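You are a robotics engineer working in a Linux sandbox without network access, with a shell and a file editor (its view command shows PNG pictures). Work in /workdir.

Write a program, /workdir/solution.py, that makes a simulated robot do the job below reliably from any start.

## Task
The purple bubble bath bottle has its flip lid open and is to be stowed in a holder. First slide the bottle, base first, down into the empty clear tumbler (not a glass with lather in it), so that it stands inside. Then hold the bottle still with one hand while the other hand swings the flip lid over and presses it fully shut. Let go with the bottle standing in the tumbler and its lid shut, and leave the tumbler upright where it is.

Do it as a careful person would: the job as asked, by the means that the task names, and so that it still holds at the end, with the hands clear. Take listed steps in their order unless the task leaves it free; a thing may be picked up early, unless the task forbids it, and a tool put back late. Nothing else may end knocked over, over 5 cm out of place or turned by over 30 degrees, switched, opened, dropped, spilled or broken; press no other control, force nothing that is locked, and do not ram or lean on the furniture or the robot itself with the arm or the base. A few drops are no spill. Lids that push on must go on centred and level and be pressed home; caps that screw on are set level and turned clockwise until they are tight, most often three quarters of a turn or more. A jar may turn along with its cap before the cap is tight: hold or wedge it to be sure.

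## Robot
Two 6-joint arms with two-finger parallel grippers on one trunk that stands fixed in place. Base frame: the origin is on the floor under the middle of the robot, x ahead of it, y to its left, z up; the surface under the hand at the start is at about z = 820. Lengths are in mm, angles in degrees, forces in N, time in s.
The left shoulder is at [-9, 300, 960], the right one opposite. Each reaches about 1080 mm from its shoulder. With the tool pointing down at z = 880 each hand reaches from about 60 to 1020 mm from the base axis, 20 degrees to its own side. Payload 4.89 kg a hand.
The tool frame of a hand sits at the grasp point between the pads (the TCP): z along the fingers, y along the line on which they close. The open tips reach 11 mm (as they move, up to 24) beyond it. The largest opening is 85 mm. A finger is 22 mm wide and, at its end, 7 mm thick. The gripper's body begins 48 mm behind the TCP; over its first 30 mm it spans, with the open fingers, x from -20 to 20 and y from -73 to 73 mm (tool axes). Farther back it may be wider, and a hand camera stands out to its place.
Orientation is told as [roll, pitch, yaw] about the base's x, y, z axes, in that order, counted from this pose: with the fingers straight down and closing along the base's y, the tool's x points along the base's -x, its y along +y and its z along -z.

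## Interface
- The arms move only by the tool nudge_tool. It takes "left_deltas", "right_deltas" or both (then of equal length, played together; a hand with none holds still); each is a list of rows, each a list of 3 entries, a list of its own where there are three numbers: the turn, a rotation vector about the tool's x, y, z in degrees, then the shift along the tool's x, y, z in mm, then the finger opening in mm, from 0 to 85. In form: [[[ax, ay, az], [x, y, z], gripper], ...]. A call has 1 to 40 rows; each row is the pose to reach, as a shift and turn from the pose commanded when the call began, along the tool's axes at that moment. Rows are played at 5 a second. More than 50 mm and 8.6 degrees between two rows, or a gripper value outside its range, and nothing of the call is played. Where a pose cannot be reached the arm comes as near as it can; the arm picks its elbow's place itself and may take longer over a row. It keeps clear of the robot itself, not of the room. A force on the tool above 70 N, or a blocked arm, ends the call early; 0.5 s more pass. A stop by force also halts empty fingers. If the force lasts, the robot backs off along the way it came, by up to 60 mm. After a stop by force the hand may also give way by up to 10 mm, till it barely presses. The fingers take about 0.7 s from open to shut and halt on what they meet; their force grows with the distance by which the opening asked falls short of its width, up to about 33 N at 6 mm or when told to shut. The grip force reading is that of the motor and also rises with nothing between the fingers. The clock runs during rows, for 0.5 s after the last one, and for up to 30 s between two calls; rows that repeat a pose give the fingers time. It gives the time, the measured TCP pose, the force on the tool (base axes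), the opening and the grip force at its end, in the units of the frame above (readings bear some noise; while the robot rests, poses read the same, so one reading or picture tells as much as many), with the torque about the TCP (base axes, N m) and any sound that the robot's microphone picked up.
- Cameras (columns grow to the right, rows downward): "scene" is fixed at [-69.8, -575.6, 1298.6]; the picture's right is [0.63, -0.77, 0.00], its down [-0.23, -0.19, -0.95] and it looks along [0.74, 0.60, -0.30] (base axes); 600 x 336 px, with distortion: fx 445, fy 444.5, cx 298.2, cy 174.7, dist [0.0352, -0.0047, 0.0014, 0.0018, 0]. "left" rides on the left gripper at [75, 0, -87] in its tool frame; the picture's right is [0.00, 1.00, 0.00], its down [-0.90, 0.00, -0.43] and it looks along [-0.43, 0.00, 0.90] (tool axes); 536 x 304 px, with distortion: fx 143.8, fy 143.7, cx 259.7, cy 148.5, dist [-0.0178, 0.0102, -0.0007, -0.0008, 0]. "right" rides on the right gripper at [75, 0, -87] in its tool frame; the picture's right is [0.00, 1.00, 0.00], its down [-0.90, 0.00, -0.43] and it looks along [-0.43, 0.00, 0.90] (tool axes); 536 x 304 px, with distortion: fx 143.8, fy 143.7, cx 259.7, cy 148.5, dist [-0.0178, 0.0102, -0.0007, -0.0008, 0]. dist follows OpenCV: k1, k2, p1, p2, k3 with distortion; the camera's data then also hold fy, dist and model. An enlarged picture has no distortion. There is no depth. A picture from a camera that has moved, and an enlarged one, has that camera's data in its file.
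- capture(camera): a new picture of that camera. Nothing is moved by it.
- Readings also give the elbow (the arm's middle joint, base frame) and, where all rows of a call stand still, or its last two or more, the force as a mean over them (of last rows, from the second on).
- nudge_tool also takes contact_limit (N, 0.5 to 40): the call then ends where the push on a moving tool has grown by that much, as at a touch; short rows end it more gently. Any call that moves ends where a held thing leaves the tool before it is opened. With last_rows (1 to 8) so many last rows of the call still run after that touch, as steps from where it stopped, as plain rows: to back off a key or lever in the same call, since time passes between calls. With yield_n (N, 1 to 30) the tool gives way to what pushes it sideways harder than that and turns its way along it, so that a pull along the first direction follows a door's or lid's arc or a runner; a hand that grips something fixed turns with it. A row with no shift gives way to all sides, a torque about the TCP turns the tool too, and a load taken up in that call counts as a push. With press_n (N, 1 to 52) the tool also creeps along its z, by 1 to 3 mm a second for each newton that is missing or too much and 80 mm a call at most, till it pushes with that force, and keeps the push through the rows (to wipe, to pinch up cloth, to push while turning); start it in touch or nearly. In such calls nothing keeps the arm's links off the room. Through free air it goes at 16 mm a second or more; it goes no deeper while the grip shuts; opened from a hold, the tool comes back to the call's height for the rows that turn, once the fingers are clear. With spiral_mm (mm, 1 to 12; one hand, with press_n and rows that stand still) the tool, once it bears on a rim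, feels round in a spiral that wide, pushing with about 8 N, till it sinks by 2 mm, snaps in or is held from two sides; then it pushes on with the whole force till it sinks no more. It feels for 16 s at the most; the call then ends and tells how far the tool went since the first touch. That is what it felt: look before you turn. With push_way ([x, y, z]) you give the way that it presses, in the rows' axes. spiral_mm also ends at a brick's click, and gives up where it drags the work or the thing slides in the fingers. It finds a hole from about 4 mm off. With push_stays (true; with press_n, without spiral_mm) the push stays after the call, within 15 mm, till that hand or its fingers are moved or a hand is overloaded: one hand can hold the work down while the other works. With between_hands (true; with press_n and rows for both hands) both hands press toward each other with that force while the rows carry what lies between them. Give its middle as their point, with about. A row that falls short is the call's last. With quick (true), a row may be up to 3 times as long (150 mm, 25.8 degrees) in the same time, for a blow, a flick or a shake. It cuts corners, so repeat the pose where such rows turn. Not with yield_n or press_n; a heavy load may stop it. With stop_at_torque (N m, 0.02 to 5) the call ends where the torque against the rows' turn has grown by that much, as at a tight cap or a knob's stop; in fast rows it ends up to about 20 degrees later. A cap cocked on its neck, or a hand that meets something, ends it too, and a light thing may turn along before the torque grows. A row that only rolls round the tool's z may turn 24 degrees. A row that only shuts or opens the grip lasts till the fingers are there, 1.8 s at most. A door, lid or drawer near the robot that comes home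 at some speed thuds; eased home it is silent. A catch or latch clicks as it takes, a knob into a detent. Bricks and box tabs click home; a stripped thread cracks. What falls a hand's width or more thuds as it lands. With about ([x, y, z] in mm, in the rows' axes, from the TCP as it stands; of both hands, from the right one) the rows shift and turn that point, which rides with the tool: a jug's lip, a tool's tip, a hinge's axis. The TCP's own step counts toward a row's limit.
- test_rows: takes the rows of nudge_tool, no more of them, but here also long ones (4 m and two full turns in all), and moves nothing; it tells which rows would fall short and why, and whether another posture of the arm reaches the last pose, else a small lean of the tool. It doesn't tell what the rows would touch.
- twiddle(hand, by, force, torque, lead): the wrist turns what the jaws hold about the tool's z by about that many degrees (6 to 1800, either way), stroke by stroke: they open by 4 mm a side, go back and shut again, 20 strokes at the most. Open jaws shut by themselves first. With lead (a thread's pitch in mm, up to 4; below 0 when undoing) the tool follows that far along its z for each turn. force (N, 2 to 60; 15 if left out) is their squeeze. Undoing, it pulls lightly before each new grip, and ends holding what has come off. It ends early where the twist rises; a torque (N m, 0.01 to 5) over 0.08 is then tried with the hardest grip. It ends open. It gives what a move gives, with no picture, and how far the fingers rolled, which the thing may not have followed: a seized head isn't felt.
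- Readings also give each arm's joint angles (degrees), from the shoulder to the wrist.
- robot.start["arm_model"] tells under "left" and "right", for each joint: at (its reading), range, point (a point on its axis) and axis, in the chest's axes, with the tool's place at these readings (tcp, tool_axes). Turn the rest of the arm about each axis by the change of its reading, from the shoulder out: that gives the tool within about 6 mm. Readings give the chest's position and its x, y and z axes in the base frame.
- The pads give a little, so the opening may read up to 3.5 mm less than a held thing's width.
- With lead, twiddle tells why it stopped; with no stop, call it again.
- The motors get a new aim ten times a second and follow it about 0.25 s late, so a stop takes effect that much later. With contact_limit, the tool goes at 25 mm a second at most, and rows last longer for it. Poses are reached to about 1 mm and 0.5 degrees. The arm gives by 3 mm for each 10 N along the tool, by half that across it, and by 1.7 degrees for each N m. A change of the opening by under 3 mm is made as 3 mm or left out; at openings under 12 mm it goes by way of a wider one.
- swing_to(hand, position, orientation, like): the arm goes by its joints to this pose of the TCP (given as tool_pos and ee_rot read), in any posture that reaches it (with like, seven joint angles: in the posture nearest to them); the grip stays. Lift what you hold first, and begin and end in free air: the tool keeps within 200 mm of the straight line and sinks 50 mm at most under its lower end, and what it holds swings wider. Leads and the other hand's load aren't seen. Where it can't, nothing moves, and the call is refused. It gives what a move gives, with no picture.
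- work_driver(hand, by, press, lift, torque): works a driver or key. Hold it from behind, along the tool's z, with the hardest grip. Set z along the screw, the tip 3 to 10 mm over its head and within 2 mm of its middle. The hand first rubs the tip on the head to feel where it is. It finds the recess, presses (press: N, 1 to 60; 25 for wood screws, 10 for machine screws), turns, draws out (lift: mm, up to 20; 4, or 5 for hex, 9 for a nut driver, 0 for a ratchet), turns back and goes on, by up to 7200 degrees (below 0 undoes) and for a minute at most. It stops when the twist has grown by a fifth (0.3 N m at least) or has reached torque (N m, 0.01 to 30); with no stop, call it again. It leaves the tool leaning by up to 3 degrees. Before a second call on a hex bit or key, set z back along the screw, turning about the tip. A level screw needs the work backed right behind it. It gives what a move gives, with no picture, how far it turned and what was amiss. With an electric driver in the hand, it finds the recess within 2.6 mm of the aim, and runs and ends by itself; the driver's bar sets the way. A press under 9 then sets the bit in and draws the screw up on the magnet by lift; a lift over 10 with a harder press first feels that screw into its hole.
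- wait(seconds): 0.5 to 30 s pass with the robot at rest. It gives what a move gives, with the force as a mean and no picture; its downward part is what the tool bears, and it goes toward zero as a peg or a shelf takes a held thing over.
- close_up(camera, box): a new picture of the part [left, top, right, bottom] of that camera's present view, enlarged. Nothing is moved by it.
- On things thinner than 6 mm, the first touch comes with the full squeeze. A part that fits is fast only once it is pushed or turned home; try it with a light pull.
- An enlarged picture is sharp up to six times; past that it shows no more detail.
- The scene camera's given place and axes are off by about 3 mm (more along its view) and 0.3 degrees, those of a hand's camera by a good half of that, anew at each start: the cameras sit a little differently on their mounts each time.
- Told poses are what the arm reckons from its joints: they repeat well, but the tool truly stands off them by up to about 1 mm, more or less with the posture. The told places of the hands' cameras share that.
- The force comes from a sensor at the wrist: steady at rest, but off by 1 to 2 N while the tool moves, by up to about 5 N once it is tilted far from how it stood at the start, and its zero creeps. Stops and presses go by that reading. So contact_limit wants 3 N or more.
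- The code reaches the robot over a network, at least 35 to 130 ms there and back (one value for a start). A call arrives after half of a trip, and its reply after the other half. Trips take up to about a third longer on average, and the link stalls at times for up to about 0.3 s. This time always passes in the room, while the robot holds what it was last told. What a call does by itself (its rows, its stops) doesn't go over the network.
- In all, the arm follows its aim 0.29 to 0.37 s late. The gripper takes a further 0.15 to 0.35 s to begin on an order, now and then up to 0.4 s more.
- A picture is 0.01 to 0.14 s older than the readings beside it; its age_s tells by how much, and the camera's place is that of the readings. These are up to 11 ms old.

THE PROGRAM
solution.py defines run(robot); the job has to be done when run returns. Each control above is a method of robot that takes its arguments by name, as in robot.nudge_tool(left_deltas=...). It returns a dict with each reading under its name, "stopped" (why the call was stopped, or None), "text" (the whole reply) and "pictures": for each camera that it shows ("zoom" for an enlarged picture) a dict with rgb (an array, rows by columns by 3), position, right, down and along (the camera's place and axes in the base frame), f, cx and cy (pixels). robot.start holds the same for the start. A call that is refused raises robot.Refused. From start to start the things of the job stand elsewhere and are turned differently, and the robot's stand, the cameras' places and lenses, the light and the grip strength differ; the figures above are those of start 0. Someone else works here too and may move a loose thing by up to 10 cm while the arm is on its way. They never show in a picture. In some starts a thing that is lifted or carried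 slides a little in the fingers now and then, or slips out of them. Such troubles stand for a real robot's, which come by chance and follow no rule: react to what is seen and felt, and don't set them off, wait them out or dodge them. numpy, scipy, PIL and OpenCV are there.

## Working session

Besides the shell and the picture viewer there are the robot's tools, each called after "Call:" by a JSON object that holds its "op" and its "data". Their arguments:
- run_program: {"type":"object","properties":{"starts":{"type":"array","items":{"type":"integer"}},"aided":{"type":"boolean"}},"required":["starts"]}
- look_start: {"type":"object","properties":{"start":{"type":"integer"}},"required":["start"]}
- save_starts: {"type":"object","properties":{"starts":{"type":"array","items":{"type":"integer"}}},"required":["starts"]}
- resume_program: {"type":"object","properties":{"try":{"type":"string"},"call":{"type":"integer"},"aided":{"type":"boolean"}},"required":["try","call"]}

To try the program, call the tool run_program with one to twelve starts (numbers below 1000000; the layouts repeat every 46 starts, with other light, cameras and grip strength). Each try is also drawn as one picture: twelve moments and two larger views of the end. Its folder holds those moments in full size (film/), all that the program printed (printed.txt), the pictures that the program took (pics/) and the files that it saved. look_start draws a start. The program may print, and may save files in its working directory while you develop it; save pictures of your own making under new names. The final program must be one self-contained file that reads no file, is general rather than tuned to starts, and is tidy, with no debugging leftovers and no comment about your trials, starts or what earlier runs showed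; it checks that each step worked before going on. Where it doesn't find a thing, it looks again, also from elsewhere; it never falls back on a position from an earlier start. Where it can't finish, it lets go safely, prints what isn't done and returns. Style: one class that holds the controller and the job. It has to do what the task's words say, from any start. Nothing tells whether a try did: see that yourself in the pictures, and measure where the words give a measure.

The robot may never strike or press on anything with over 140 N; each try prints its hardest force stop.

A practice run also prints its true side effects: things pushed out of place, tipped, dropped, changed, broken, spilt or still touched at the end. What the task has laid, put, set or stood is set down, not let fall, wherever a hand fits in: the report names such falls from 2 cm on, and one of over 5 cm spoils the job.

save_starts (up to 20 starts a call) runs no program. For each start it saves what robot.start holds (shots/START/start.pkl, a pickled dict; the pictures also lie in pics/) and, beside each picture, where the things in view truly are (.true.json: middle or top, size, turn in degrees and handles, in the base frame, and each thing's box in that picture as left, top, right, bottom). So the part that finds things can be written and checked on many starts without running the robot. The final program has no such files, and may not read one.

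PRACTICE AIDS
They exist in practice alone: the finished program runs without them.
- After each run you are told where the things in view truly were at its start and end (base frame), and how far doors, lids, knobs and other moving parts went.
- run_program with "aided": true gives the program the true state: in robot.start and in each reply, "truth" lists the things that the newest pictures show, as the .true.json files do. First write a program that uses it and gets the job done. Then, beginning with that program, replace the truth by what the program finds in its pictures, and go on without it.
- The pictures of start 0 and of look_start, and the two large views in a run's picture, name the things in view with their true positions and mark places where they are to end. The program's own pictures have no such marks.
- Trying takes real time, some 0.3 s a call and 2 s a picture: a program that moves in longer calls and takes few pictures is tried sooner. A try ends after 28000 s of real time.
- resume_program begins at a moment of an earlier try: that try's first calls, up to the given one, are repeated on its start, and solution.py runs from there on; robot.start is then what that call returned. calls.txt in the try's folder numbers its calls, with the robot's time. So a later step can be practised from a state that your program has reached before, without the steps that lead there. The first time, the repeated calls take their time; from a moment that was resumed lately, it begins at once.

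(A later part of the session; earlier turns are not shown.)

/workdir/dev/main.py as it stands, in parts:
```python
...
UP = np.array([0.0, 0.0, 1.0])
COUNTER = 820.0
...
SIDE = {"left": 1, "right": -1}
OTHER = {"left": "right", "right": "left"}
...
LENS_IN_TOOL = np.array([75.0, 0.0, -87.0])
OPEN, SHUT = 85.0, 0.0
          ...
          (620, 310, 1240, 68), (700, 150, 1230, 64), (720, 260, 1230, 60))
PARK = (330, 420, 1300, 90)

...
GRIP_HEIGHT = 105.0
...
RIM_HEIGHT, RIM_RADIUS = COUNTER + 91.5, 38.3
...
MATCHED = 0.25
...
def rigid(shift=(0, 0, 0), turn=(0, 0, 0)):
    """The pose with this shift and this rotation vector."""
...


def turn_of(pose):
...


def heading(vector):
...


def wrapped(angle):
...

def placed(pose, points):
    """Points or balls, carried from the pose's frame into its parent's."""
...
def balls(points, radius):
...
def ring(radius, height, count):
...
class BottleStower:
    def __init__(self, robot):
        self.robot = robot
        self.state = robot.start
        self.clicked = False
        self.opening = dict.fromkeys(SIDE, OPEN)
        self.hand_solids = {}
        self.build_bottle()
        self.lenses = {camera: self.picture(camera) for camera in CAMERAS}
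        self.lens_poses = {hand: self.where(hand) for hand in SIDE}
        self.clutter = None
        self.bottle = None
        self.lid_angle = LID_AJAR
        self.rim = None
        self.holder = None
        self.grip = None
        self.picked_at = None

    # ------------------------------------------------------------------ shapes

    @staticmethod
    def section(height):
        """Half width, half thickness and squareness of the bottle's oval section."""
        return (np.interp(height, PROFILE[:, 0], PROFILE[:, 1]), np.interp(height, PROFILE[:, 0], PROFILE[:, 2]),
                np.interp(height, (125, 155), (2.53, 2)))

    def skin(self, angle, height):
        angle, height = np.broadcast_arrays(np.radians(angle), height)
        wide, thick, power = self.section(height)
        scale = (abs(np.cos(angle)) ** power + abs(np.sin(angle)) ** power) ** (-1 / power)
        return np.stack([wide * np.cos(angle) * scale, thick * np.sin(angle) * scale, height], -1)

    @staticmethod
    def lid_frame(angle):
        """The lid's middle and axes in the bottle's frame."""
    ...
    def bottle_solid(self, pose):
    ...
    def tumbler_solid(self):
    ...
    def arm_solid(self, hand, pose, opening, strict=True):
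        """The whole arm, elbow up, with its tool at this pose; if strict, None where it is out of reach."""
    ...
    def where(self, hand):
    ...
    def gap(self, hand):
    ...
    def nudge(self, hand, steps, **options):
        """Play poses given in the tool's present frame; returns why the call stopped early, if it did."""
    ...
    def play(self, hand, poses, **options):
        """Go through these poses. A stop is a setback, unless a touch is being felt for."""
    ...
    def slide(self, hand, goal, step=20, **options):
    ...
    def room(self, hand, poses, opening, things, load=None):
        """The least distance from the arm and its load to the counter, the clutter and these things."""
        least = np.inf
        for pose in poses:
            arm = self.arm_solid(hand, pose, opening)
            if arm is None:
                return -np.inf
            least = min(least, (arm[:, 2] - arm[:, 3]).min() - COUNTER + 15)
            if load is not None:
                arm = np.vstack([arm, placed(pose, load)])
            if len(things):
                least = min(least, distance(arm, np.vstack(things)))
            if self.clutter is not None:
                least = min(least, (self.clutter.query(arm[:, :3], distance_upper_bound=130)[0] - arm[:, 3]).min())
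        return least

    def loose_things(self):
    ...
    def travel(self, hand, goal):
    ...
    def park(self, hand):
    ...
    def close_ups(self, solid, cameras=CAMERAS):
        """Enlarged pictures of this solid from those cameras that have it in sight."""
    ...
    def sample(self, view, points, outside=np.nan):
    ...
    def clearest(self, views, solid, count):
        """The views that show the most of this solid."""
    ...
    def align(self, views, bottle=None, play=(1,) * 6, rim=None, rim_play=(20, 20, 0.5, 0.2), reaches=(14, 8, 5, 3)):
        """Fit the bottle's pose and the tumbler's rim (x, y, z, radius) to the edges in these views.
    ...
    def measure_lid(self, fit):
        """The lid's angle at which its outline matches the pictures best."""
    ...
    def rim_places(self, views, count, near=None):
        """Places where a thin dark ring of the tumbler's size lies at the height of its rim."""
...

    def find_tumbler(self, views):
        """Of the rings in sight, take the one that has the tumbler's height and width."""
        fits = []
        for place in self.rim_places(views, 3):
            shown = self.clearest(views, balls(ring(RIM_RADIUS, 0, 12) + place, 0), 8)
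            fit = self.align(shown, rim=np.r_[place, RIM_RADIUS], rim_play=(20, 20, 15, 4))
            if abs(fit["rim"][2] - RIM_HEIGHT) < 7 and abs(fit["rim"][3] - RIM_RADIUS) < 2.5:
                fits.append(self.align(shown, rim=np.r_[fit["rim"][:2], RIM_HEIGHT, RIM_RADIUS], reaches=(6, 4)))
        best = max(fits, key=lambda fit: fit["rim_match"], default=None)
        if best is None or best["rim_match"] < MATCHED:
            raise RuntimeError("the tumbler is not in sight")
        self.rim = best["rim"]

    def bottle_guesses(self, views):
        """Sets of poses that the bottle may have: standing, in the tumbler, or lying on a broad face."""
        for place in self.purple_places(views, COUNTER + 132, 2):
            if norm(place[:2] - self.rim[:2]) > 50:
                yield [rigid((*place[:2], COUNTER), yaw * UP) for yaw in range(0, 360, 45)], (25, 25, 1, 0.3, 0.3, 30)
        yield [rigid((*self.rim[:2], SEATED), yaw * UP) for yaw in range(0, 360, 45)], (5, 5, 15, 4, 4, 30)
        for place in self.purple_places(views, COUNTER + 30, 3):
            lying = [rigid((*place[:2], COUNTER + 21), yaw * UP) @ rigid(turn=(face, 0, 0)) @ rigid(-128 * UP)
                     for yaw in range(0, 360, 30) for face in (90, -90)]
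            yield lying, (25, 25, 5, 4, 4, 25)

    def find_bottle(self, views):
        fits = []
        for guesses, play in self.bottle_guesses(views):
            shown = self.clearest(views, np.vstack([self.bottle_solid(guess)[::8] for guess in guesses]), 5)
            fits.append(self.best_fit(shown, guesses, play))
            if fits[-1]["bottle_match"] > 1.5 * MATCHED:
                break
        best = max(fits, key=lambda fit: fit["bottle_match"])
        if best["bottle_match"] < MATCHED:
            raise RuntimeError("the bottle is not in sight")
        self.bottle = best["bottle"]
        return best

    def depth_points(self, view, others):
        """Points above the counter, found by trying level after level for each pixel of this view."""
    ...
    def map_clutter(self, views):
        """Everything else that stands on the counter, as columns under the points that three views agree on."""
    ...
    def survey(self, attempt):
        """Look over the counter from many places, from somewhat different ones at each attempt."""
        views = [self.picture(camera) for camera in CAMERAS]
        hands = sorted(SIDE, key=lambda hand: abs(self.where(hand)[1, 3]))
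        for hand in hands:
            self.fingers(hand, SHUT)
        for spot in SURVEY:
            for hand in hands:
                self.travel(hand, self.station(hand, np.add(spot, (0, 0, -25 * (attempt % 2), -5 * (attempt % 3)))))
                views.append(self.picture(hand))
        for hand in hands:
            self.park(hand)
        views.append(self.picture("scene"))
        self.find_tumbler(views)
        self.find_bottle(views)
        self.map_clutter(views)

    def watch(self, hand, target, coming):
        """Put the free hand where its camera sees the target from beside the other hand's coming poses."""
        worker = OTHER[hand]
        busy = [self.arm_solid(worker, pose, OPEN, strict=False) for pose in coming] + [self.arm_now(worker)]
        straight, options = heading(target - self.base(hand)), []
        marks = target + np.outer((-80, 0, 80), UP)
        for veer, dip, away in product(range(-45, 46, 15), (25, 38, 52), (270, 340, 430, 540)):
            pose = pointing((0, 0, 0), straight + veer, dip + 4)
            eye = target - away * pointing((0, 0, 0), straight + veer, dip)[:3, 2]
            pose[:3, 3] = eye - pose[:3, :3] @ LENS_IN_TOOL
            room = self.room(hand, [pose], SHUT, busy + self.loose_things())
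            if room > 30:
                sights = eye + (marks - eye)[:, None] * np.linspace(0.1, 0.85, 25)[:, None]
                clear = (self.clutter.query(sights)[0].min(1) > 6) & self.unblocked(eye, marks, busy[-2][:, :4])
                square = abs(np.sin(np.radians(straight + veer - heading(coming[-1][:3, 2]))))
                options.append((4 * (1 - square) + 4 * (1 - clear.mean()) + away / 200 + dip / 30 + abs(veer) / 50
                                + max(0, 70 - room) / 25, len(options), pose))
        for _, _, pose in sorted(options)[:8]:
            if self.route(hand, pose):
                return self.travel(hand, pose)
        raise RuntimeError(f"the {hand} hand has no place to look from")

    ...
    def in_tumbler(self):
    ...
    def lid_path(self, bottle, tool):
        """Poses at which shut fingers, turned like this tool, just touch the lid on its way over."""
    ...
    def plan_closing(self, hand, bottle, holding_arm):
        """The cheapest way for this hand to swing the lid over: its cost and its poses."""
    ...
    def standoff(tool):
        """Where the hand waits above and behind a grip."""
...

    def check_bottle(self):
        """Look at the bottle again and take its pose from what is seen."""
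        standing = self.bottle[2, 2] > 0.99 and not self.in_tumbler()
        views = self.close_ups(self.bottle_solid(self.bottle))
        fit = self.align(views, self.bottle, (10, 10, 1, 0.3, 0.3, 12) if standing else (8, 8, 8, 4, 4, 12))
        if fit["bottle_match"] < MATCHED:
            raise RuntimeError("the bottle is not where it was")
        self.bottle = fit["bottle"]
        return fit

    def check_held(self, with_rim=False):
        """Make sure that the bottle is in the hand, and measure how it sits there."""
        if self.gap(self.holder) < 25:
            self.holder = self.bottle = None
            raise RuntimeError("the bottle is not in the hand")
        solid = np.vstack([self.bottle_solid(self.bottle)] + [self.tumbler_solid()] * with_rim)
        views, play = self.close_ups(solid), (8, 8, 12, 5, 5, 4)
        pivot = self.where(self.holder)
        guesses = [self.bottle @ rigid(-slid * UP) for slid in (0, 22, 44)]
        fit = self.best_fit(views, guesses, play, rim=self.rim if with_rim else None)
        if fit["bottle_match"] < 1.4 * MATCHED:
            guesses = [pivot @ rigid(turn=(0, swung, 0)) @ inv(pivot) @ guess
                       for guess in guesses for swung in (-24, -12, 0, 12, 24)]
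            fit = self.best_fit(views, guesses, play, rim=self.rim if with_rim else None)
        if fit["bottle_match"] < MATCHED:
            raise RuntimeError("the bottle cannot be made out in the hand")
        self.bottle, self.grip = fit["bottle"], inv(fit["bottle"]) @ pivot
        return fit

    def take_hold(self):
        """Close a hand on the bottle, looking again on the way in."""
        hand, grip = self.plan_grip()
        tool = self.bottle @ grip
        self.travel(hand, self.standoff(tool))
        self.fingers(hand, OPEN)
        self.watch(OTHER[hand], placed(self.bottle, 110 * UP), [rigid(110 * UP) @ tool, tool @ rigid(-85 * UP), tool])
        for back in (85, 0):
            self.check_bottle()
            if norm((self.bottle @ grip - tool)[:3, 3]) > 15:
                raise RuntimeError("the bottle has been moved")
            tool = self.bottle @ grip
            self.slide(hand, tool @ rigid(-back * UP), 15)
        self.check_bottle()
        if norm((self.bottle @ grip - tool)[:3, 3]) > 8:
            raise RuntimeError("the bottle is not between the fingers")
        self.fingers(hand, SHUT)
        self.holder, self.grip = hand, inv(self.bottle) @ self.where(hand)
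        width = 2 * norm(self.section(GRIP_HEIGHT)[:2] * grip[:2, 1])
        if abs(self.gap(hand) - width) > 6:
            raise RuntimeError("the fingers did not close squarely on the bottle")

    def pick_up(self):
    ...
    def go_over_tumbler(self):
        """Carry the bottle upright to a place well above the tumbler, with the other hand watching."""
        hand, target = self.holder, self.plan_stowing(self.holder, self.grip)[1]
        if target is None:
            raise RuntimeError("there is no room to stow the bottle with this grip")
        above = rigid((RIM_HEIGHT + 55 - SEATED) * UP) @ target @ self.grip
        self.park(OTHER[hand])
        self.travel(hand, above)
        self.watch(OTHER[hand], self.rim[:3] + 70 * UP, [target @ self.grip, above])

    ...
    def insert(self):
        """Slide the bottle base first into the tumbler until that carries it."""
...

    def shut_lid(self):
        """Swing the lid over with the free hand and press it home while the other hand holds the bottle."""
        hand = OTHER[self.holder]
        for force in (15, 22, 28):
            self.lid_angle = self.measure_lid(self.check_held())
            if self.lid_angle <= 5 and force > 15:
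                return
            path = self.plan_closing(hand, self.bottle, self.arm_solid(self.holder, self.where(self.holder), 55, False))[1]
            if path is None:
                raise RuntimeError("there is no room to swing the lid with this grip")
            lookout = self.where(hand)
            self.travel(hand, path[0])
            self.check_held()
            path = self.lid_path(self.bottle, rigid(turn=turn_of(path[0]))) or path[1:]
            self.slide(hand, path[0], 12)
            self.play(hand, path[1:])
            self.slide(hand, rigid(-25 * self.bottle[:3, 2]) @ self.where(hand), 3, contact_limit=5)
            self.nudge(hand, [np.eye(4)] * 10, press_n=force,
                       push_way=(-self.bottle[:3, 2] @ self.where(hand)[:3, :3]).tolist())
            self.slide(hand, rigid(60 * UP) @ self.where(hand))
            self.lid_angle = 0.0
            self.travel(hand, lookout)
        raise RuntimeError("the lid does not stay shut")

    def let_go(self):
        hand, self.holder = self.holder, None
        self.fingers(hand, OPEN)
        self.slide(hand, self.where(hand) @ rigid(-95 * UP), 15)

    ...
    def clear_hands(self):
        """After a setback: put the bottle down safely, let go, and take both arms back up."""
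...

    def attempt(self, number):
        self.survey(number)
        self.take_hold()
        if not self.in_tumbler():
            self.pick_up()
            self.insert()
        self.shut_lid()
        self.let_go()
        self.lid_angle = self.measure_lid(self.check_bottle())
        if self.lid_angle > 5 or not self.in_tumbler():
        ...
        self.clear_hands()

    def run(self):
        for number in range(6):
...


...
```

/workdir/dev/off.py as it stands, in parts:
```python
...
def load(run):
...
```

View /workdir/runs/015_start16/film.png

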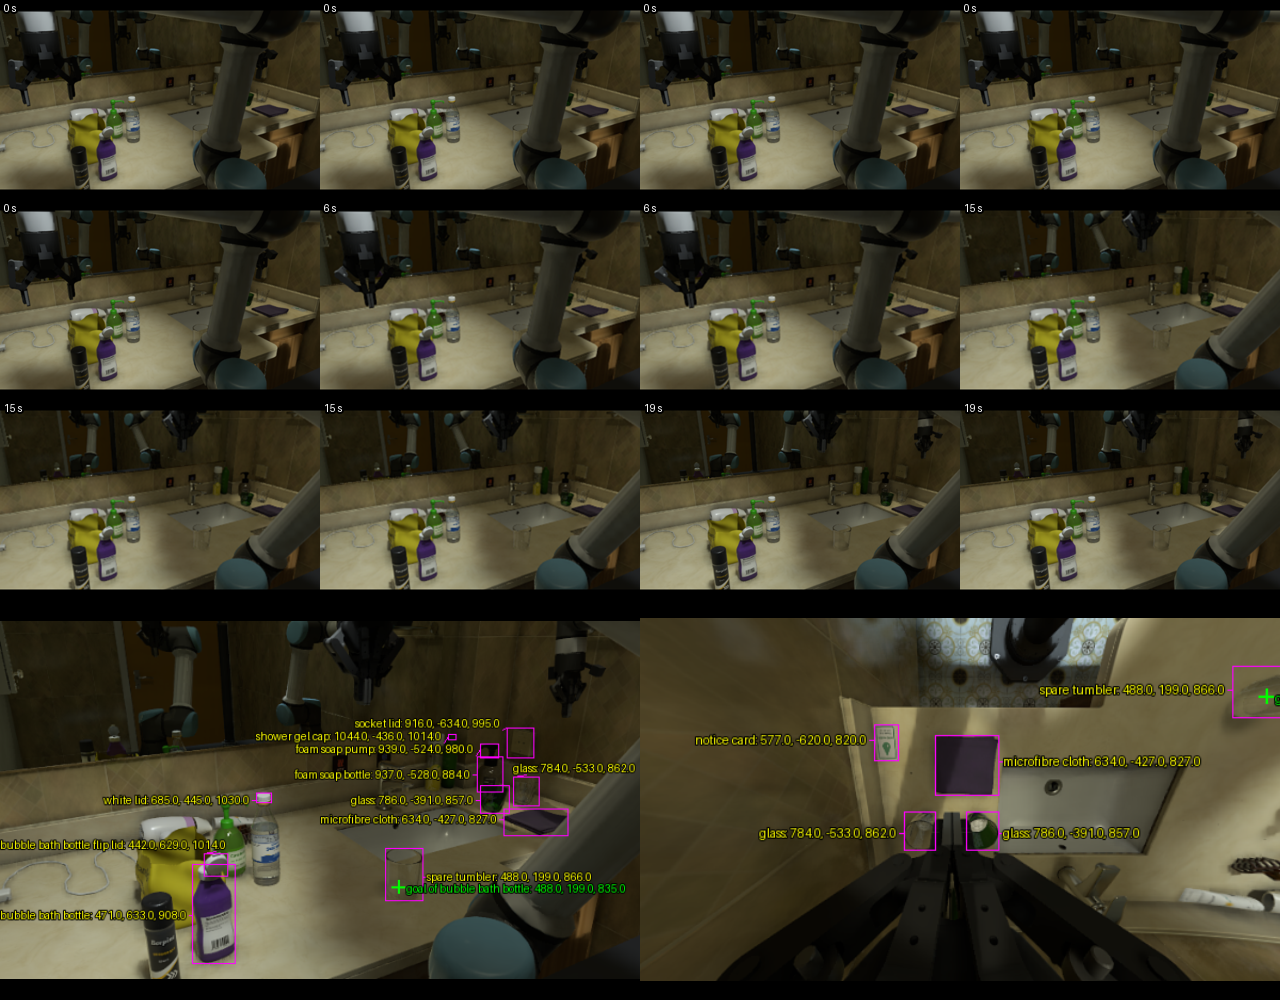

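```bash
cd /workdir && wc -l solution.py && cat runs/015_start16/calls.txt | cut -c1-260; ls runs/015_start16/pics runs/015_start16/film
```

```text
1055 solution.py
1 0.1 s capture
2 0.2 s capture
3 0.3 s capture
4 3.1 s nudge_tool
5 5.6 s nudge_tool
6 10.6 s nudge_tool
7 14.5 s nudge_tool
8 17.1 s nudge_tool
9 17.2 s close_up
10 18.9 s nudge_tool
runs/015_start16/film:
00_0s.png
01_0s.png
02_0s.png
03_0s.png
04_0s.png
05_6s.png
06_6s.png
07_15s.png
08_15s.png
09_15s.png
10_19s.png
11_19s.png

runs/015_start16/pics:
000_left.json
000_left.png
000_right.json
000_right.png
000_scene.json
000_scene.png
001_left.json
001_left.png
002_right.json
002_right.png
003_scene.json
003_scene.png
011_zoom.json
011_zoom.png
```

```bash
cd /workdir
python -c "
import cv2,numpy as np,json
a=cv2.imread('runs/015_start16/pics/011_zoom.png'); cv2.imwrite('view/a.png',cv2.resize((255*(a/255.)**.6).astype(np.uint8),None,fx=2,fy=2,interpolation=cv2.INTER_CUBIC))
"; ls runs/015_start16; grep -l '"glass"' -r shots/*/pics/*.true.json | head -3; python - <<'E'
import json,glob
seen=set()
for f in glob.glob('/workdir/shots/*/pics/*.true.json'):
    for t in json.load(open(f))['things']:
        if 'glass' in t['name'] or 'notice' in t['name'] or 'socket' in t['name']: seen.add((t['name'],tuple(t['centre']),tuple(t.get('size',()))))
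for s in sorted(seen): print(s)
E
```

```text
calls.txt
film
film.png
pics
printed.txt
solution.py
```

View /workdir/view/a.png

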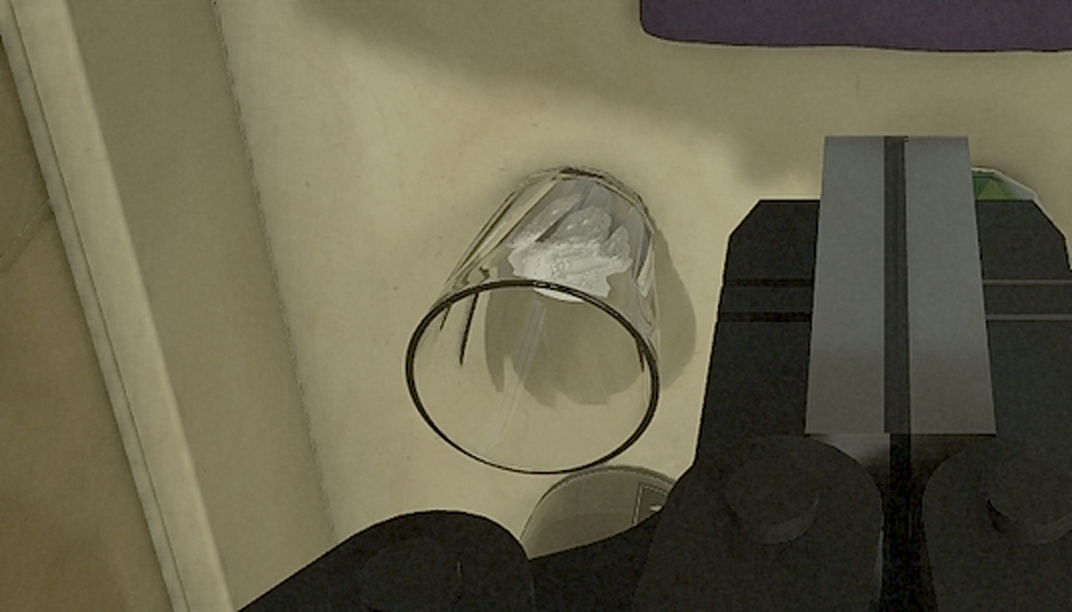

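```bash
cd /workdir/dev && cat > t2.py <<'E'
from off import *
for run in sys.argv[1:]:
    c,V,T=load(run); out=[]
    pl=[T['spare tumbler']['centre']]
    st=int(run.split('start')[1])
    if st in(12,16): pl.append((784,-533))
    if st==18: pl.append((784,-483))
    for p in pl:
        p=np.r_[p[:2],RIM_HEIGHT]; S=c.clearest(V,balls(ring(38,0,12)+p,0),5); r=[]
        for v in S:
            a=c.sample(v,np.stack([ring(k,-72,16) for k in(4,10,16)])+p)[...,:3].reshape(-1,3); b=c.sample(v,np.stack([ring(k,-91,32) for k in(50,58,66)])+p)[...,:3].reshape(-1,3)
            d=np.nanmedian(a,0)-np.nanmedian(b,0); r.append((d[2]-d[0],d[2]))
        out.append(np.round(r,2).T.tolist())
    print(run,*out)
E
python t2.py 013_start{4,9,10,12,16,18,21,31} 014_start{2,3,16,19,23,26}
```

```text
013_start4 [[0.019999999552965164, 0.009999999776482582, -0.0, 0.009999999776482582, -0.009999999776482582], [-0.03999999910593033, -0.029999999329447746, -0.07000000029802322, -0.03999999910593033, -0.05999999865889549]]
013_start9 [[-0.0, 0.0, 0.009999999776482582, -0.009999999776482582, 0.009999999776482582], [-0.10000000149011612, 0.009999999776482582, -0.029999999329447746, -0.15000000596046448, -0.09000000357627869]]
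013_start10 [[0.03999999910593033, 0.03999999910593033, 0.05000000074505806, 0.029999999329447746, 0.029999999329447746], [0.019999999552965164, 0.029999999329447746, 0.05999999865889549, -0.10000000149011612, -0.10000000149011612]]
013_start12 [[0.009999999776482582, 0.03999999910593033, -0.009999999776482582, 0.009999999776482582, 0.009999999776482582], [-0.05999999865889549, -0.0, 0.12999999523162842, -0.03999999910593033, -0.029999999329447746]] [[0.20999999344348907, 0.20000000298023224, 0.23999999463558197, 0.20999999344348907, 0.2199999988079071], [-0.07000000029802322, -0.07999999821186066, 0.05999999865889549, -0.03999999910593033, 0.09000000357627869]]
013_start16 [[-0.019999999552965164, 0.009999999776482582, -0.009999999776482582, 0.05999999865889549, 0.019999999552965164], [-0.18000000715255737, 0.0, -0.18000000715255737, 0.0, 0.05999999865889549]] [[0.27000001072883606, 0.2199999988079071, 0.05999999865889549, 0.07000000029802322, 0.23999999463558197], [0.11999999731779099, -0.009999999776482582, 0.05999999865889549, 0.10000000149011612, 0.10999999940395355]]
013_start18 [[-0.019999999552965164, -0.019999999552965164, 0.009999999776482582, nan, nan], [-0.3700000047683716, -0.11999999731779099, -0.05999999865889549, nan, nan]] [[0.18000000715255737, 0.2199999988079071, 0.23999999463558197, 0.23999999463558197, 0.23000000417232513], [-0.17000000178813934, -0.029999999329447746, 0.0, 0.029999999329447746, 0.11999999731779099]]
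013_start21 [[-0.05000000074505806, 0.009999999776482582, -0.029999999329447746, -0.07000000029802322, -0.05999999865889549], [-0.17000000178813934, -0.009999999776482582, -0.18000000715255737, -0.28999999165534973, -0.2800000011920929]]
013_start31 [[0.019999999552965164, 0.05999999865889549, 0.03999999910593033, 0.009999999776482582, 0.019999999552965164], [0.03999999910593033, 0.019999999552965164, -0.009999999776482582, -0.009999999776482582, 0.009999999776482582]]
014_start2 [[-0.009999999776482582, -0.0, 0.0, 0.029999999329447746, 0.029999999329447746], [0.009999999776482582, -0.029999999329447746, 0.03999999910593033, -0.019999999552965164, -0.019999999552965164]]
014_start3 [[0.009999999776482582, -0.0, 0.07999999821186066, 0.009999999776482582, 0.03999999910593033], [-0.03999999910593033, -0.009999999776482582, 0.25, 0.019999999552965164, 0.029999999329447746]]
014_start16 [[-0.019999999552965164, 0.0, 0.0, 0.05999999865889549, 0.05000000074505806], [-0.20999999344348907, -0.029999999329447746, -0.009999999776482582, 0.0, 0.07999999821186066]] [[0.23000000417232513, 0.23999999463558197, 0.20999999344348907, 0.05999999865889549, 0.25], [-0.029999999329447746, 0.1599999964237213, 0.23999999463558197, 0.05999999865889549, 0.18000000715255737]]
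014_start19 [[-0.09000000357627869, 0.029999999329447746, -0.019999999552965164, -0.029999999329447746, 0.009999999776482582], [-0.14000000059604645, -0.07999999821186066, -0.15000000596046448, -0.1599999964237213, 0.009999999776482582]]
014_start23 [[0.019999999552965164, 0.009999999776482582, -0.029999999329447746, nan, nan], [-0.009999999776482582, -0.009999999776482582, -0.23000000417232513, nan, nan]]
014_start26 [[-0.0, 0.009999999776482582, -0.0, -0.029999999329447746, -0.019999999552965164], [-0.11999999731779099, -0.009999999776482582, -0.03999999910593033, -0.07999999821186066, -0.20000000298023224]]/workdir/dev/t2.py:12: RuntimeWarning: All-NaN slice encountered
  d=np.nanmedian(a,0)-np.nanmedian(b,0); r.append((d[2]-d[0],d[2]))
```

```bash
cd /workdir/dev && python - <<'E'
s=open('main.py').read()
def rep(a,b,n=1):
    global s
    assert s.count(a)>=1,a
    s=s.replace(a,b) if n==0 else s.replace(a,b,n)
rep('PARK = (330, 420, 1300, 90)','PARK = (330, 340, 1310, 90)\n# Walls are not looked for, so the arms keep this near to the middle unless the work lies farther out\nLEEWAY = 565.0')
rep('''        self.clutter = None
''','''        self.leeway = {hand: max(LEEWAY, self.sprawl(hand, self.arm_solid(hand, self.where(hand), OPEN, False)) + 10)
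                       for hand in SIDE}
        self.clutter = None
''')
rep('''    @staticmethod
    def base(hand):''','''    @staticmethod
    def sprawl(hand, arm):
        """How far the arm stands out to its own side."""
        return (SIDE[hand] * arm[:, 1] + arm[:, 3]).max()

    @staticmethod
    def base(hand):''')
rep('''            least = min(least, (arm[:, 2] - arm[:, 3]).min() - COUNTER + 15)
''','''            least = min(least, (arm[:, 2] - arm[:, 3]).min() - COUNTER + 15,
                        self.leeway[hand] - self.sprawl(hand, arm) + 10)
''')
a=s.index('    def find_tumbler'); b=s.index('    def bottle_guesses')
s=s[:a]+'''    def has_lather(self, views, rim):
        """Lather is whiter than the counter around the glass, which an empty glass lets show through."""
        inside = np.stack([ring(radius, -72, 24) for radius in (4, 10, 16)]) + rim[:3]
        around = np.stack([ring(radius, -91, 24) for radius in (50, 58, 66)]) + rim[:3]
        tones = [[self.sample(view, points, 0) for points in (inside, around)] for view in views]
        tints = np.median([[tone[..., 2] - tone[..., 0] for tone in pair] for pair in tones], axis=(2, 3))
        return np.median(tints[:, 0] - tints[:, 1]) > 0.13

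    def find_tumbler(self, views):
        """Of the rings in sight, take the clearest one that tops an empty glass of the tumbler's size."""
        fits = []
        for place in self.rim_places(views, 3, near=self.rim):
            glass = balls(np.vstack([ring(RIM_RADIUS, -depth, 12) for depth in (0, 85)]) + place, 0)
            shown = self.clearest(views, glass, 7)
            rim = self.align(shown, rim=np.r_[place, RIM_RADIUS], rim_play=(20, 20, 15, 4))["rim"]
            if abs(rim[2] - RIM_HEIGHT) < 9 and abs(rim[3] - RIM_RADIUS) < 2.5:
                if self.rim is not None or not self.has_lather(shown, rim):
                    fits.append(self.align(shown, rim=np.r_[rim[:2], RIM_HEIGHT, RIM_RADIUS], reaches=(6, 4)))
        best = max(fits, key=lambda fit: fit["rim_match"], default=None)
        if best is None or best["rim_match"] < 0.8 * MATCHED:
            raise RuntimeError("the tumbler is not in sight")
        self.rim = best["rim"]

'''+s[b:]
rep('''        self.bottle = best["bottle"]
        return best

    def depth''','''        self.bottle = best["bottle"]

    def depth''')
rep('''        self.map_clutter(views)

''','''        self.map_clutter(views)
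        for hand, side in SIDE.items():
            self.leeway[hand] = max(self.leeway[hand], side * self.rim[1] + 260, side * self.bottle[1, 3] + 260)

''')
a=s.index('    def watch'); b=s.index('        straight, options = heading(target')
s=s[:a]+'''    def watch(self, hand, target, coming=()):
        """Put a free hand where its camera sees the target from another side than the other hand's does."""
        poses = [self.where(OTHER[hand]), *coming]
        busy = np.vstack([self.arm_solid(OTHER[hand], pose, OPEN, strict=False) for pose in poses])
        things = [busy, self.tumbler_solid(), self.bottle_solid(self.bottle)]
        taken = heading(target - placed(poses[-1], LENS_IN_TOOL))
'''+s[b:]
rep("SHUT, busy + self.loose_things())","SHUT, things)")
rep("busy[-2][:, :4]","busy")
rep("straight + veer - heading(coming[-1][:3, 2])","straight + veer - taken")
a=s.index('    def check_bottle'); b=s.index('    def check_held')
s=s[:a]+'''    def check_bottle(self, either_way=False):
        """Look at the bottle again and take its pose from what is seen."""
        standing = self.bottle[2, 2] > 0.99 and not self.in_tumbler()
        views = self.close_ups(self.bottle_solid(self.bottle))
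        fits = [self.align(views, self.bottle @ rigid(turn=turn * UP),
                           (10, 10, 1, 0.3, 0.3, 12) if standing else (8, 8, 8, 4, 4, 12))
                for turn in ((0, 180) if either_way else (0,))]
        fit = max(fits, key=lambda fit: fit["bottle_match"])
        if fit["bottle_match"] < MATCHED:
            raise RuntimeError("the bottle is not where it was")
        self.bottle = fit["bottle"]
        return fit

    def inspect(self):
        """Look at the bottle closely with both hands, to tell its front from its back and see how the lid stands."""
        for hand in SIDE:
            self.watch(hand, placed(self.bottle, 120 * UP))
        self.lid_angle = self.measure_lid(self.check_bottle(either_way=True))

'''+s[b:]
rep('''        self.travel(hand, self.standoff(tool))
''','''        self.park(OTHER[hand])
        self.travel(hand, self.standoff(tool))
''')
a=s.index('    def shut_lid'); b=s.index('    def let_go')
s=s[:a]+'''    def swing_lid(self, force):
        """Swing the lid over with the free hand's shut fingers and press it home."""
        hand, holding_arm = OTHER[self.holder], self.arm_solid(self.holder, self.where(self.holder), 55, strict=False)
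        path = self.plan_closing(hand, self.bottle, holding_arm)[1]
        if path is None or self.grip[2, 3] > GRIP_HEIGHT + 30:
            raise RuntimeError("this grip leaves no room to swing the lid")
        lookout = self.where(hand)
        self.travel(hand, path[0])
        self.check_held()
        path = self.lid_path(self.bottle, rigid(turn=turn_of(path[0]))) or path[1:]
        self.slide(hand, path[0], 12)
        self.play(hand, path[1:])
        self.slide(hand, rigid(-25 * self.bottle[:3, 2]) @ self.where(hand), 3, contact_limit=5)
        self.nudge(hand, [np.eye(4)] * 10, press_n=force,
                   push_way=(-self.bottle[:3, 2] @ self.where(hand)[:3, :3]).tolist())
        self.slide(hand, rigid(60 * UP) @ self.where(hand))
        self.lid_angle, self.pressed = 0.0, True
        self.travel(hand, lookout)

    def shut_lid(self):
        self.lid_angle = self.measure_lid(self.check_held())
        for force in (15, 22, 28):
            self.swing_lid(force)
            self.lid_angle = self.measure_lid(self.check_held())
            if self.lid_angle <= 5:
                return
        raise RuntimeError("the lid does not stay shut")

'''+s[b:]
a=s.index('    def attempt'); b=s.index('    def run(self)')
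s=s[:a]+'''    def finished(self):
        return self.pressed and self.lid_angle <= 5 and self.in_tumbler()

    def attempt(self, number):
        self.survey(number)
        self.inspect()
        if not self.finished():
            self.take_hold()
            if not self.in_tumbler():
                self.pick_up()
                self.insert()
            self.shut_lid()
            self.let_go()
            self.lid_angle = self.measure_lid(self.check_bottle())
        if not self.finished():
            raise RuntimeError("the bottle does not stand shut in the tumbler")
        self.clear_hands()

'''+s[b:]
rep("        self.clicked = False\n","        self.clicked = self.pressed = False\n")
open('main.py','w').write(s)
E
cat > wrap.py <<'E'


# ---------------- dev logging only
import time, pickle, functools
VERBOSE_DUMP = True
def run(robot):
    TR = {}; LOG = []; N = [0]; t0 = time.time()
    class Spy:
        Refused = robot.Refused; start = robot.start
        def __getattr__(s, k):
            def f(**kw):
                r = getattr(robot, k)(**kw); N[0] += 1
                for t in r.get('truth', []): TR[t['name']] = t
                if k == 'nudge_tool':
                    h = 'left' if 'left_deltas' in kw else 'right'; heard = [l for l in r['text'].split('\n') if l.startswith('heard')]
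                    if r['stopped'] or heard or len(kw) > 1: LOG.append(f"     #{N[0]} {h} {[k for k in kw if 'deltas' not in k]} {r[h+'_tool_pos']} F {r[h+'_force']} gap {r[h+'_finger_gap']} {r['stopped']} {heard}")
                return r
            return f
    c = BottleStower(Spy()); fits = []; dump = []
    f1 = lambda v: np.round(np.array(v, float), 1).tolist()
    def vs():
        out = ''
        b = TR.get('bubble bath bottle'); t = TR.get('spare tumbler'); l = TR.get('bubble bath bottle flip lid')
        if c.bottle is not None:
            out += f" B {f1(c.bottle[:3,3])} yaw {heading(c.bottle[:3,0]):.0f} tilt {np.degrees(np.arccos(min(1,c.bottle[2,2]))):.1f}"
            if b: out += f" err {f1(placed(c.bottle,87.7*UP)-b['centre'])} {wrapped(heading(c.bottle[:3,0])-b['yaw']):.0f} ttilt {b['tilt']}"
        if c.rim is not None and t: out += f" Terr {f1(c.rim[:2]-t['centre'][:2])}"
        out += f" lid {c.lid_angle:.0f}" + (f"/{l['now']:.0f}" if l else '')
        if c.holder: out += f" grip {f1(c.grip[:3,3])} gap {c.gap(c.holder)}"
        return out
    def wrap(name):
        fn = getattr(c, name)
        def g(*a, **k):
            n0 = len(fits); r = None
            try:
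                r = fn(*a, **k); return r
            finally:
                ex = ''
                if name in ('check_bottle', 'check_held', 'refind_tumbler', 'find_bottle', 'find_tumbler'):
                    ex = ' m ' + ' '.join((f"{f['bottle_match']:.2f}" if f['bottle'] is not None else '') + (f"/{f['rim_match']:.2f}" if f['rim'] is not None else '') for f in fits[n0:][-9:])
                    if len(fits) > n0:
                        f = r if isinstance(r, dict) else fits[-1]
                        dump.append(dict(name=name, call=N[0], bottle=f['bottle'], rim=f['rim'], lid=c.lid_angle, truth=dict(TR), views=[{k: v for k, v in w.items() if k != 'tone'} for w in f['views']], raw=[w['position'] for w in f['raw']]))
                if name == 'measure_lid' and r is not None: ex = f" -> {r} " + ' '.join(f'{100*x:.0f}' for x in c.lid_scores[::2])
                if name == 'plan_grip' and r: ex = f" {r[0]} bearing {heading(r[1][:3,2]):.0f} dip {np.degrees(np.arcsin(-r[1][2,2])):.0f} cost {c.plan_cost:.1f}"
                LOG.append(f"#{N[0]} t{c.state['t']:.0f} r{time.time()-t0:.0f} {name}{ex}" + (vs() if name not in ('measure_lid', 'plan_grip') else ''))
                del fits[n0:]
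                open('log.txt', 'w').write('\n'.join(LOG) + '\n')
        setattr(c, name, g)
    al = c.align
    def spy(views, *a, **k):
        fits.append(dict(al(views, *a, **k), raw=views)); return fits[-1]
    c.align = spy
    for name in ('find_tumbler', 'find_bottle', 'check_bottle', 'check_held', 'measure_lid', 'plan_grip', 'refind_tumbler', 'seat', 'swing_lid', 'set_down', 'let_go', 'clear_hands', 'attempt'): wrap(name)
    mc = c.map_clutter
    def mc2(views):
        mc(views); pickle.dump(dict(clutter=c.clutter.data, bottle=c.bottle, rim=c.rim, views=[{k: v for k, v in w.items() if k != 'tone'} for w in views]), open('scene.pkl', 'wb'))
    c.map_clutter = mc2
    try: c.run()
    finally: pickle.dump(dump, open('fits.pkl', 'wb'))
E
cat > mk.sh <<'E'
cd /workdir; if [ "$1" = clean ]; then cp dev/main.py solution.py; else cat dev/main.py dev/wrap.py > solution.py; fi; python -m py_compile solution.py; rm -rf __pycache__
E
sh mk.sh
```

```text
(no output)
```

Call:
{"op": "run_program", "data": {"starts": [29], "aided": true}}

```text
start 29: the program ran to its end; ended at 176 s after 106 calls; force stops 0; side effects: none; picture: runs/016_start29/film.png
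truly, at the start (base frame, mm): bubble bath bottle middle [707.0, -48.0, 908.0], turned -10.0 degrees; spare tumbler middle [516.0, -55.0, 866.0], turned 110.0 degrees; bubble bath bottle flip lid middle [712.0, -19.0, 1014.0], turned to 110.0 degrees (shut 0.0, open 150.0); lid middle [811.0, 250.0, 964.0], turned -135.0 degrees; deodorant can middle [811.0, 250.0, 897.0], turned -135.0 degrees
truly, at the end (base frame, mm): bubble bath bottle middle [516.0, -54.0, 943.0], turned -84.0 degrees; spare tumbler middle [516.0, -56.0, 866.0], turned 112.0 degrees; bubble bath bottle flip lid middle [516.0, -53.0, 1036.0], turned to -0.0 degrees (shut 0.0, open 150.0)
truly, parts that move: bubble bath bottle flip lid turns from 0 (shut) to 150 (open) degrees: 110 at the start, -0 to 110.3 on the way, -0 at the end; wall cabinet mirror door turns from 0 (shut) to 105 (open) degrees: 0 at the start, 0 to 0 on the way, 0 at the end; dish soap pump slides from 0 (shut) to 15 (open) mm: -0 at the start, -0 to -0 on the way, -0 at the end; top right drawer slides from 0 (shut) to 380 (open) mm: 0 at the start, 0 to 0 on the way, 0 at the end; brown hair clip wing turns from 0 (shut) to 50 (open) degrees: -0 at the start, -0 to -0 on the way, -0 at the end
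Done: the bottle stands in the tumbler with its lid shut.
```

```bash
cd /workdir && cat runs/016_start29/log.txt
```

```text
#39 t42 r109 find_tumbler m /0.70 /0.70 /0.19 /0.31 Terr [-2.0, -0.5] lid 110/110
#39 t42 r111 find_bottle m 0.47 0.41 0.21 0.15 0.31 0.27 0.13 0.37 0.49 B [708.7, -47.6, 819.2] yaw -10 tilt 0.2 err [1.6, 0.7, -1.1] 0 ttilt 0 Terr [-2.0, -0.5] lid 110/110
#44 t65 r166 check_bottle m 0.62 0.44 B [709.6, -48.6, 819.1] yaw -11 tilt 0.3 err [2.3, -0.3, -1.2] -1 ttilt 0 Terr [-2.0, -0.5] lid 110/110
#44 t65 r166 measure_lid -> 110.0 27 19 15 13 14 17 21 17 21 19 28 51 33 22 19 17
#44 t65 r178 plan_grip left bearing 0 dip 35 cost 5.6
#51 t89 r217 check_bottle m 0.61 B [710.0, -48.4, 819.0] yaw -11 tilt 0.3 err [2.8, -0.1, -1.3] -1 ttilt 0 Terr [-2.0, -0.5] lid 110/110
#55 t92 r224 check_bottle m 0.60 B [710.4, -48.5, 818.9] yaw -11 tilt 0.2 err [3.3, -0.2, -1.4] -1 ttilt 0 Terr [-2.0, -0.5] lid 110/110
#59 t94 r231 check_bottle m 0.49 B [710.3, -48.9, 819.0] yaw -10 tilt 0.2 err [3.3, -0.7, -1.3] -0 ttilt 0 Terr [-2.0, -0.5] lid 110/110
#64 t99 r243 check_held m 0.60 0.41 0.24 0.57 B [710.0, -47.8, 929.4] yaw -10 tilt 0.6 err [1.1, 0.0, 0.1] -0 ttilt 0 Terr [-2.0, -0.5] lid 110/110 grip [-2.6, 0.4, 107.2] gap 40.9
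#71 t115 r273 check_held m 0.53 0.39 0.25 0.54/0.73 B [514.1, -55.0, 967.9] yaw -84 tilt 0.4 err [-0.1, -0.6, 0.6] 0 ttilt 0 Terr [-2.0, -0.5] lid 110/110 grip [-2.8, 0.3, 106.2] gap 40.9
#75 t118 r279 check_held m 0.50 0.52 0.19 0.52/0.74 B [515.8, -55.5, 925.3] yaw -83 tilt 0.5 err [0.5, -0.3, 1.0] 1 ttilt 0 Terr [0.0, -0.9] lid 110/110 grip [-2.5, -0.5, 106.0] gap 40.9
     #76 left ['contact_limit'] [516.1, -53.3, 970.7] F [-1.1, 3.4, -3.6] gap 40.9 stopped in row 15 (left hand): the force on the tool changed by as much as was asked; the commanded pose now lies on the row's line, as far along as the tool got []
#79 t122 r290 check_held m 0.41 0.39 0.18 0.41/0.66 B [515.1, -55.5, 863.8] yaw -83 tilt 0.9 err [0.3, -0.9, -0.6] 1 ttilt 0 Terr [0.4, -0.5] lid 110/110 grip [-2.7, -0.2, 106.9] gap 40.9
     #80 left ['press_n', 'push_way', 'about'] [516.3, -52.8, 965.9] F [-2.4, 2.5, 15.6] gap 40.9 None []
     #81 left ['press_n', 'push_way', 'about'] [516.4, -52.2, 964.0] F [-1.0, 2.1, 15.9] gap 40.9 None []
     #82 left ['press_n', 'push_way', 'about'] [516.6, -52.6, 962.6] F [-2.1, 2.4, 16.6] gap 40.9 None []
     #83 left ['press_n', 'push_way', 'about'] [516.6, -52.2, 961.9] F [-1.6, 3.6, 16.1] gap 40.9 None []
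#83 t140 r335 seat B [515.8, -55.5, 855.0] yaw -84 tilt 0.8 err [0.8, 0.0, -0.3] 0 ttilt 1 Terr [0.6, -0.9] lid 110/110 grip [-2.7, -0.2, 106.9] gap 40.9
#86 t140 r339 check_held m 0.38 0.27 0.20 0.41 B [515.6, -55.9, 854.2] yaw -85 tilt 1.4 err [1.2, 0.6, -1.1] -1 ttilt 1 Terr [0.6, -0.9] lid 110/110 grip [-1.9, -0.8, 107.7] gap 40.9
#86 t140 r339 measure_lid -> 110.0 24 19 10 10 10 11 11 12 18 17 20 41 25 22 17 21
#90 t145 r358 check_held m 0.52 0.47 0.21 0.50 B [516.1, -56.6, 854.0] yaw -84 tilt 0.6 err [0.2, -0.7, -1.3] 0 ttilt 0 Terr [0.6, 0.1] lid 110/110 grip [-2.7, 0.3, 107.6] gap 40.9
     #93 right ['contact_limit'] [513.4, -55.0, 1063.3] F [-0.7, 0.5, 1.1] gap 0.0 stopped in row 6 (right hand): the force on the tool changed by as much as was asked; the commanded pose now lies on the row's line, as far along as the tool got ['heard: click']
     #94 right ['press_n', 'push_way'] [513.5, -54.6, 1063.0] F [-2.3, -0.8, 15.8] gap 0.0 None []
#96 t161 r400 swing_lid B [516.1, -56.6, 854.0] yaw -84 tilt 0.6 err [0.2, -0.7, -1.3] 0 ttilt 1 Terr [0.6, 0.1] lid 0/-0 grip [-2.7, 0.3, 107.6] gap 40.9
#99 t161 r403 check_held m 0.38 0.22 0.22 0.39 B [516.1, -55.8, 854.6] yaw -84 tilt 0.8 err [0.4, 0.4, -0.7] -0 ttilt 1 Terr [0.6, 0.1] lid 0/-0 grip [-2.2, -0.1, 107.3] gap 40.9
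#99 t161 r403 measure_lid -> 0.0 40 19 16 12 13 12 16 14 13 15 12 10 8 7 7 8
#101 t167 r414 let_go B [516.1, -55.8, 854.6] yaw -84 tilt 0.8 err [0.4, -0.6, -0.7] -0 ttilt 1 Terr [0.6, 0.1] lid 0/-0
#104 t167 r416 check_bottle m 0.46 B [515.8, -57.0, 854.4] yaw -84 tilt 1.1 err [0.3, -1.4, -0.9] -0 ttilt 1 Terr [0.6, 0.1] lid 0/-0
#104 t167 r416 measure_lid -> 0.0 44 19 16 15 14 13 16 12 13 16 15 15 14 13 11 11
#106 t176 r432 clear_hands B [515.8, -57.0, 854.4] yaw -84 tilt 1.1 err [0.3, -1.4, -0.9] -0 ttilt 1 Terr [0.6, 0.1] lid 0/-0
#106 t176 r432 attempt B [515.8, -57.0, 854.4] yaw -84 tilt 1.1 err [0.3, -1.4, -0.9] -0 ttilt 1 Terr [0.6, 0.1] lid 0/-0
```

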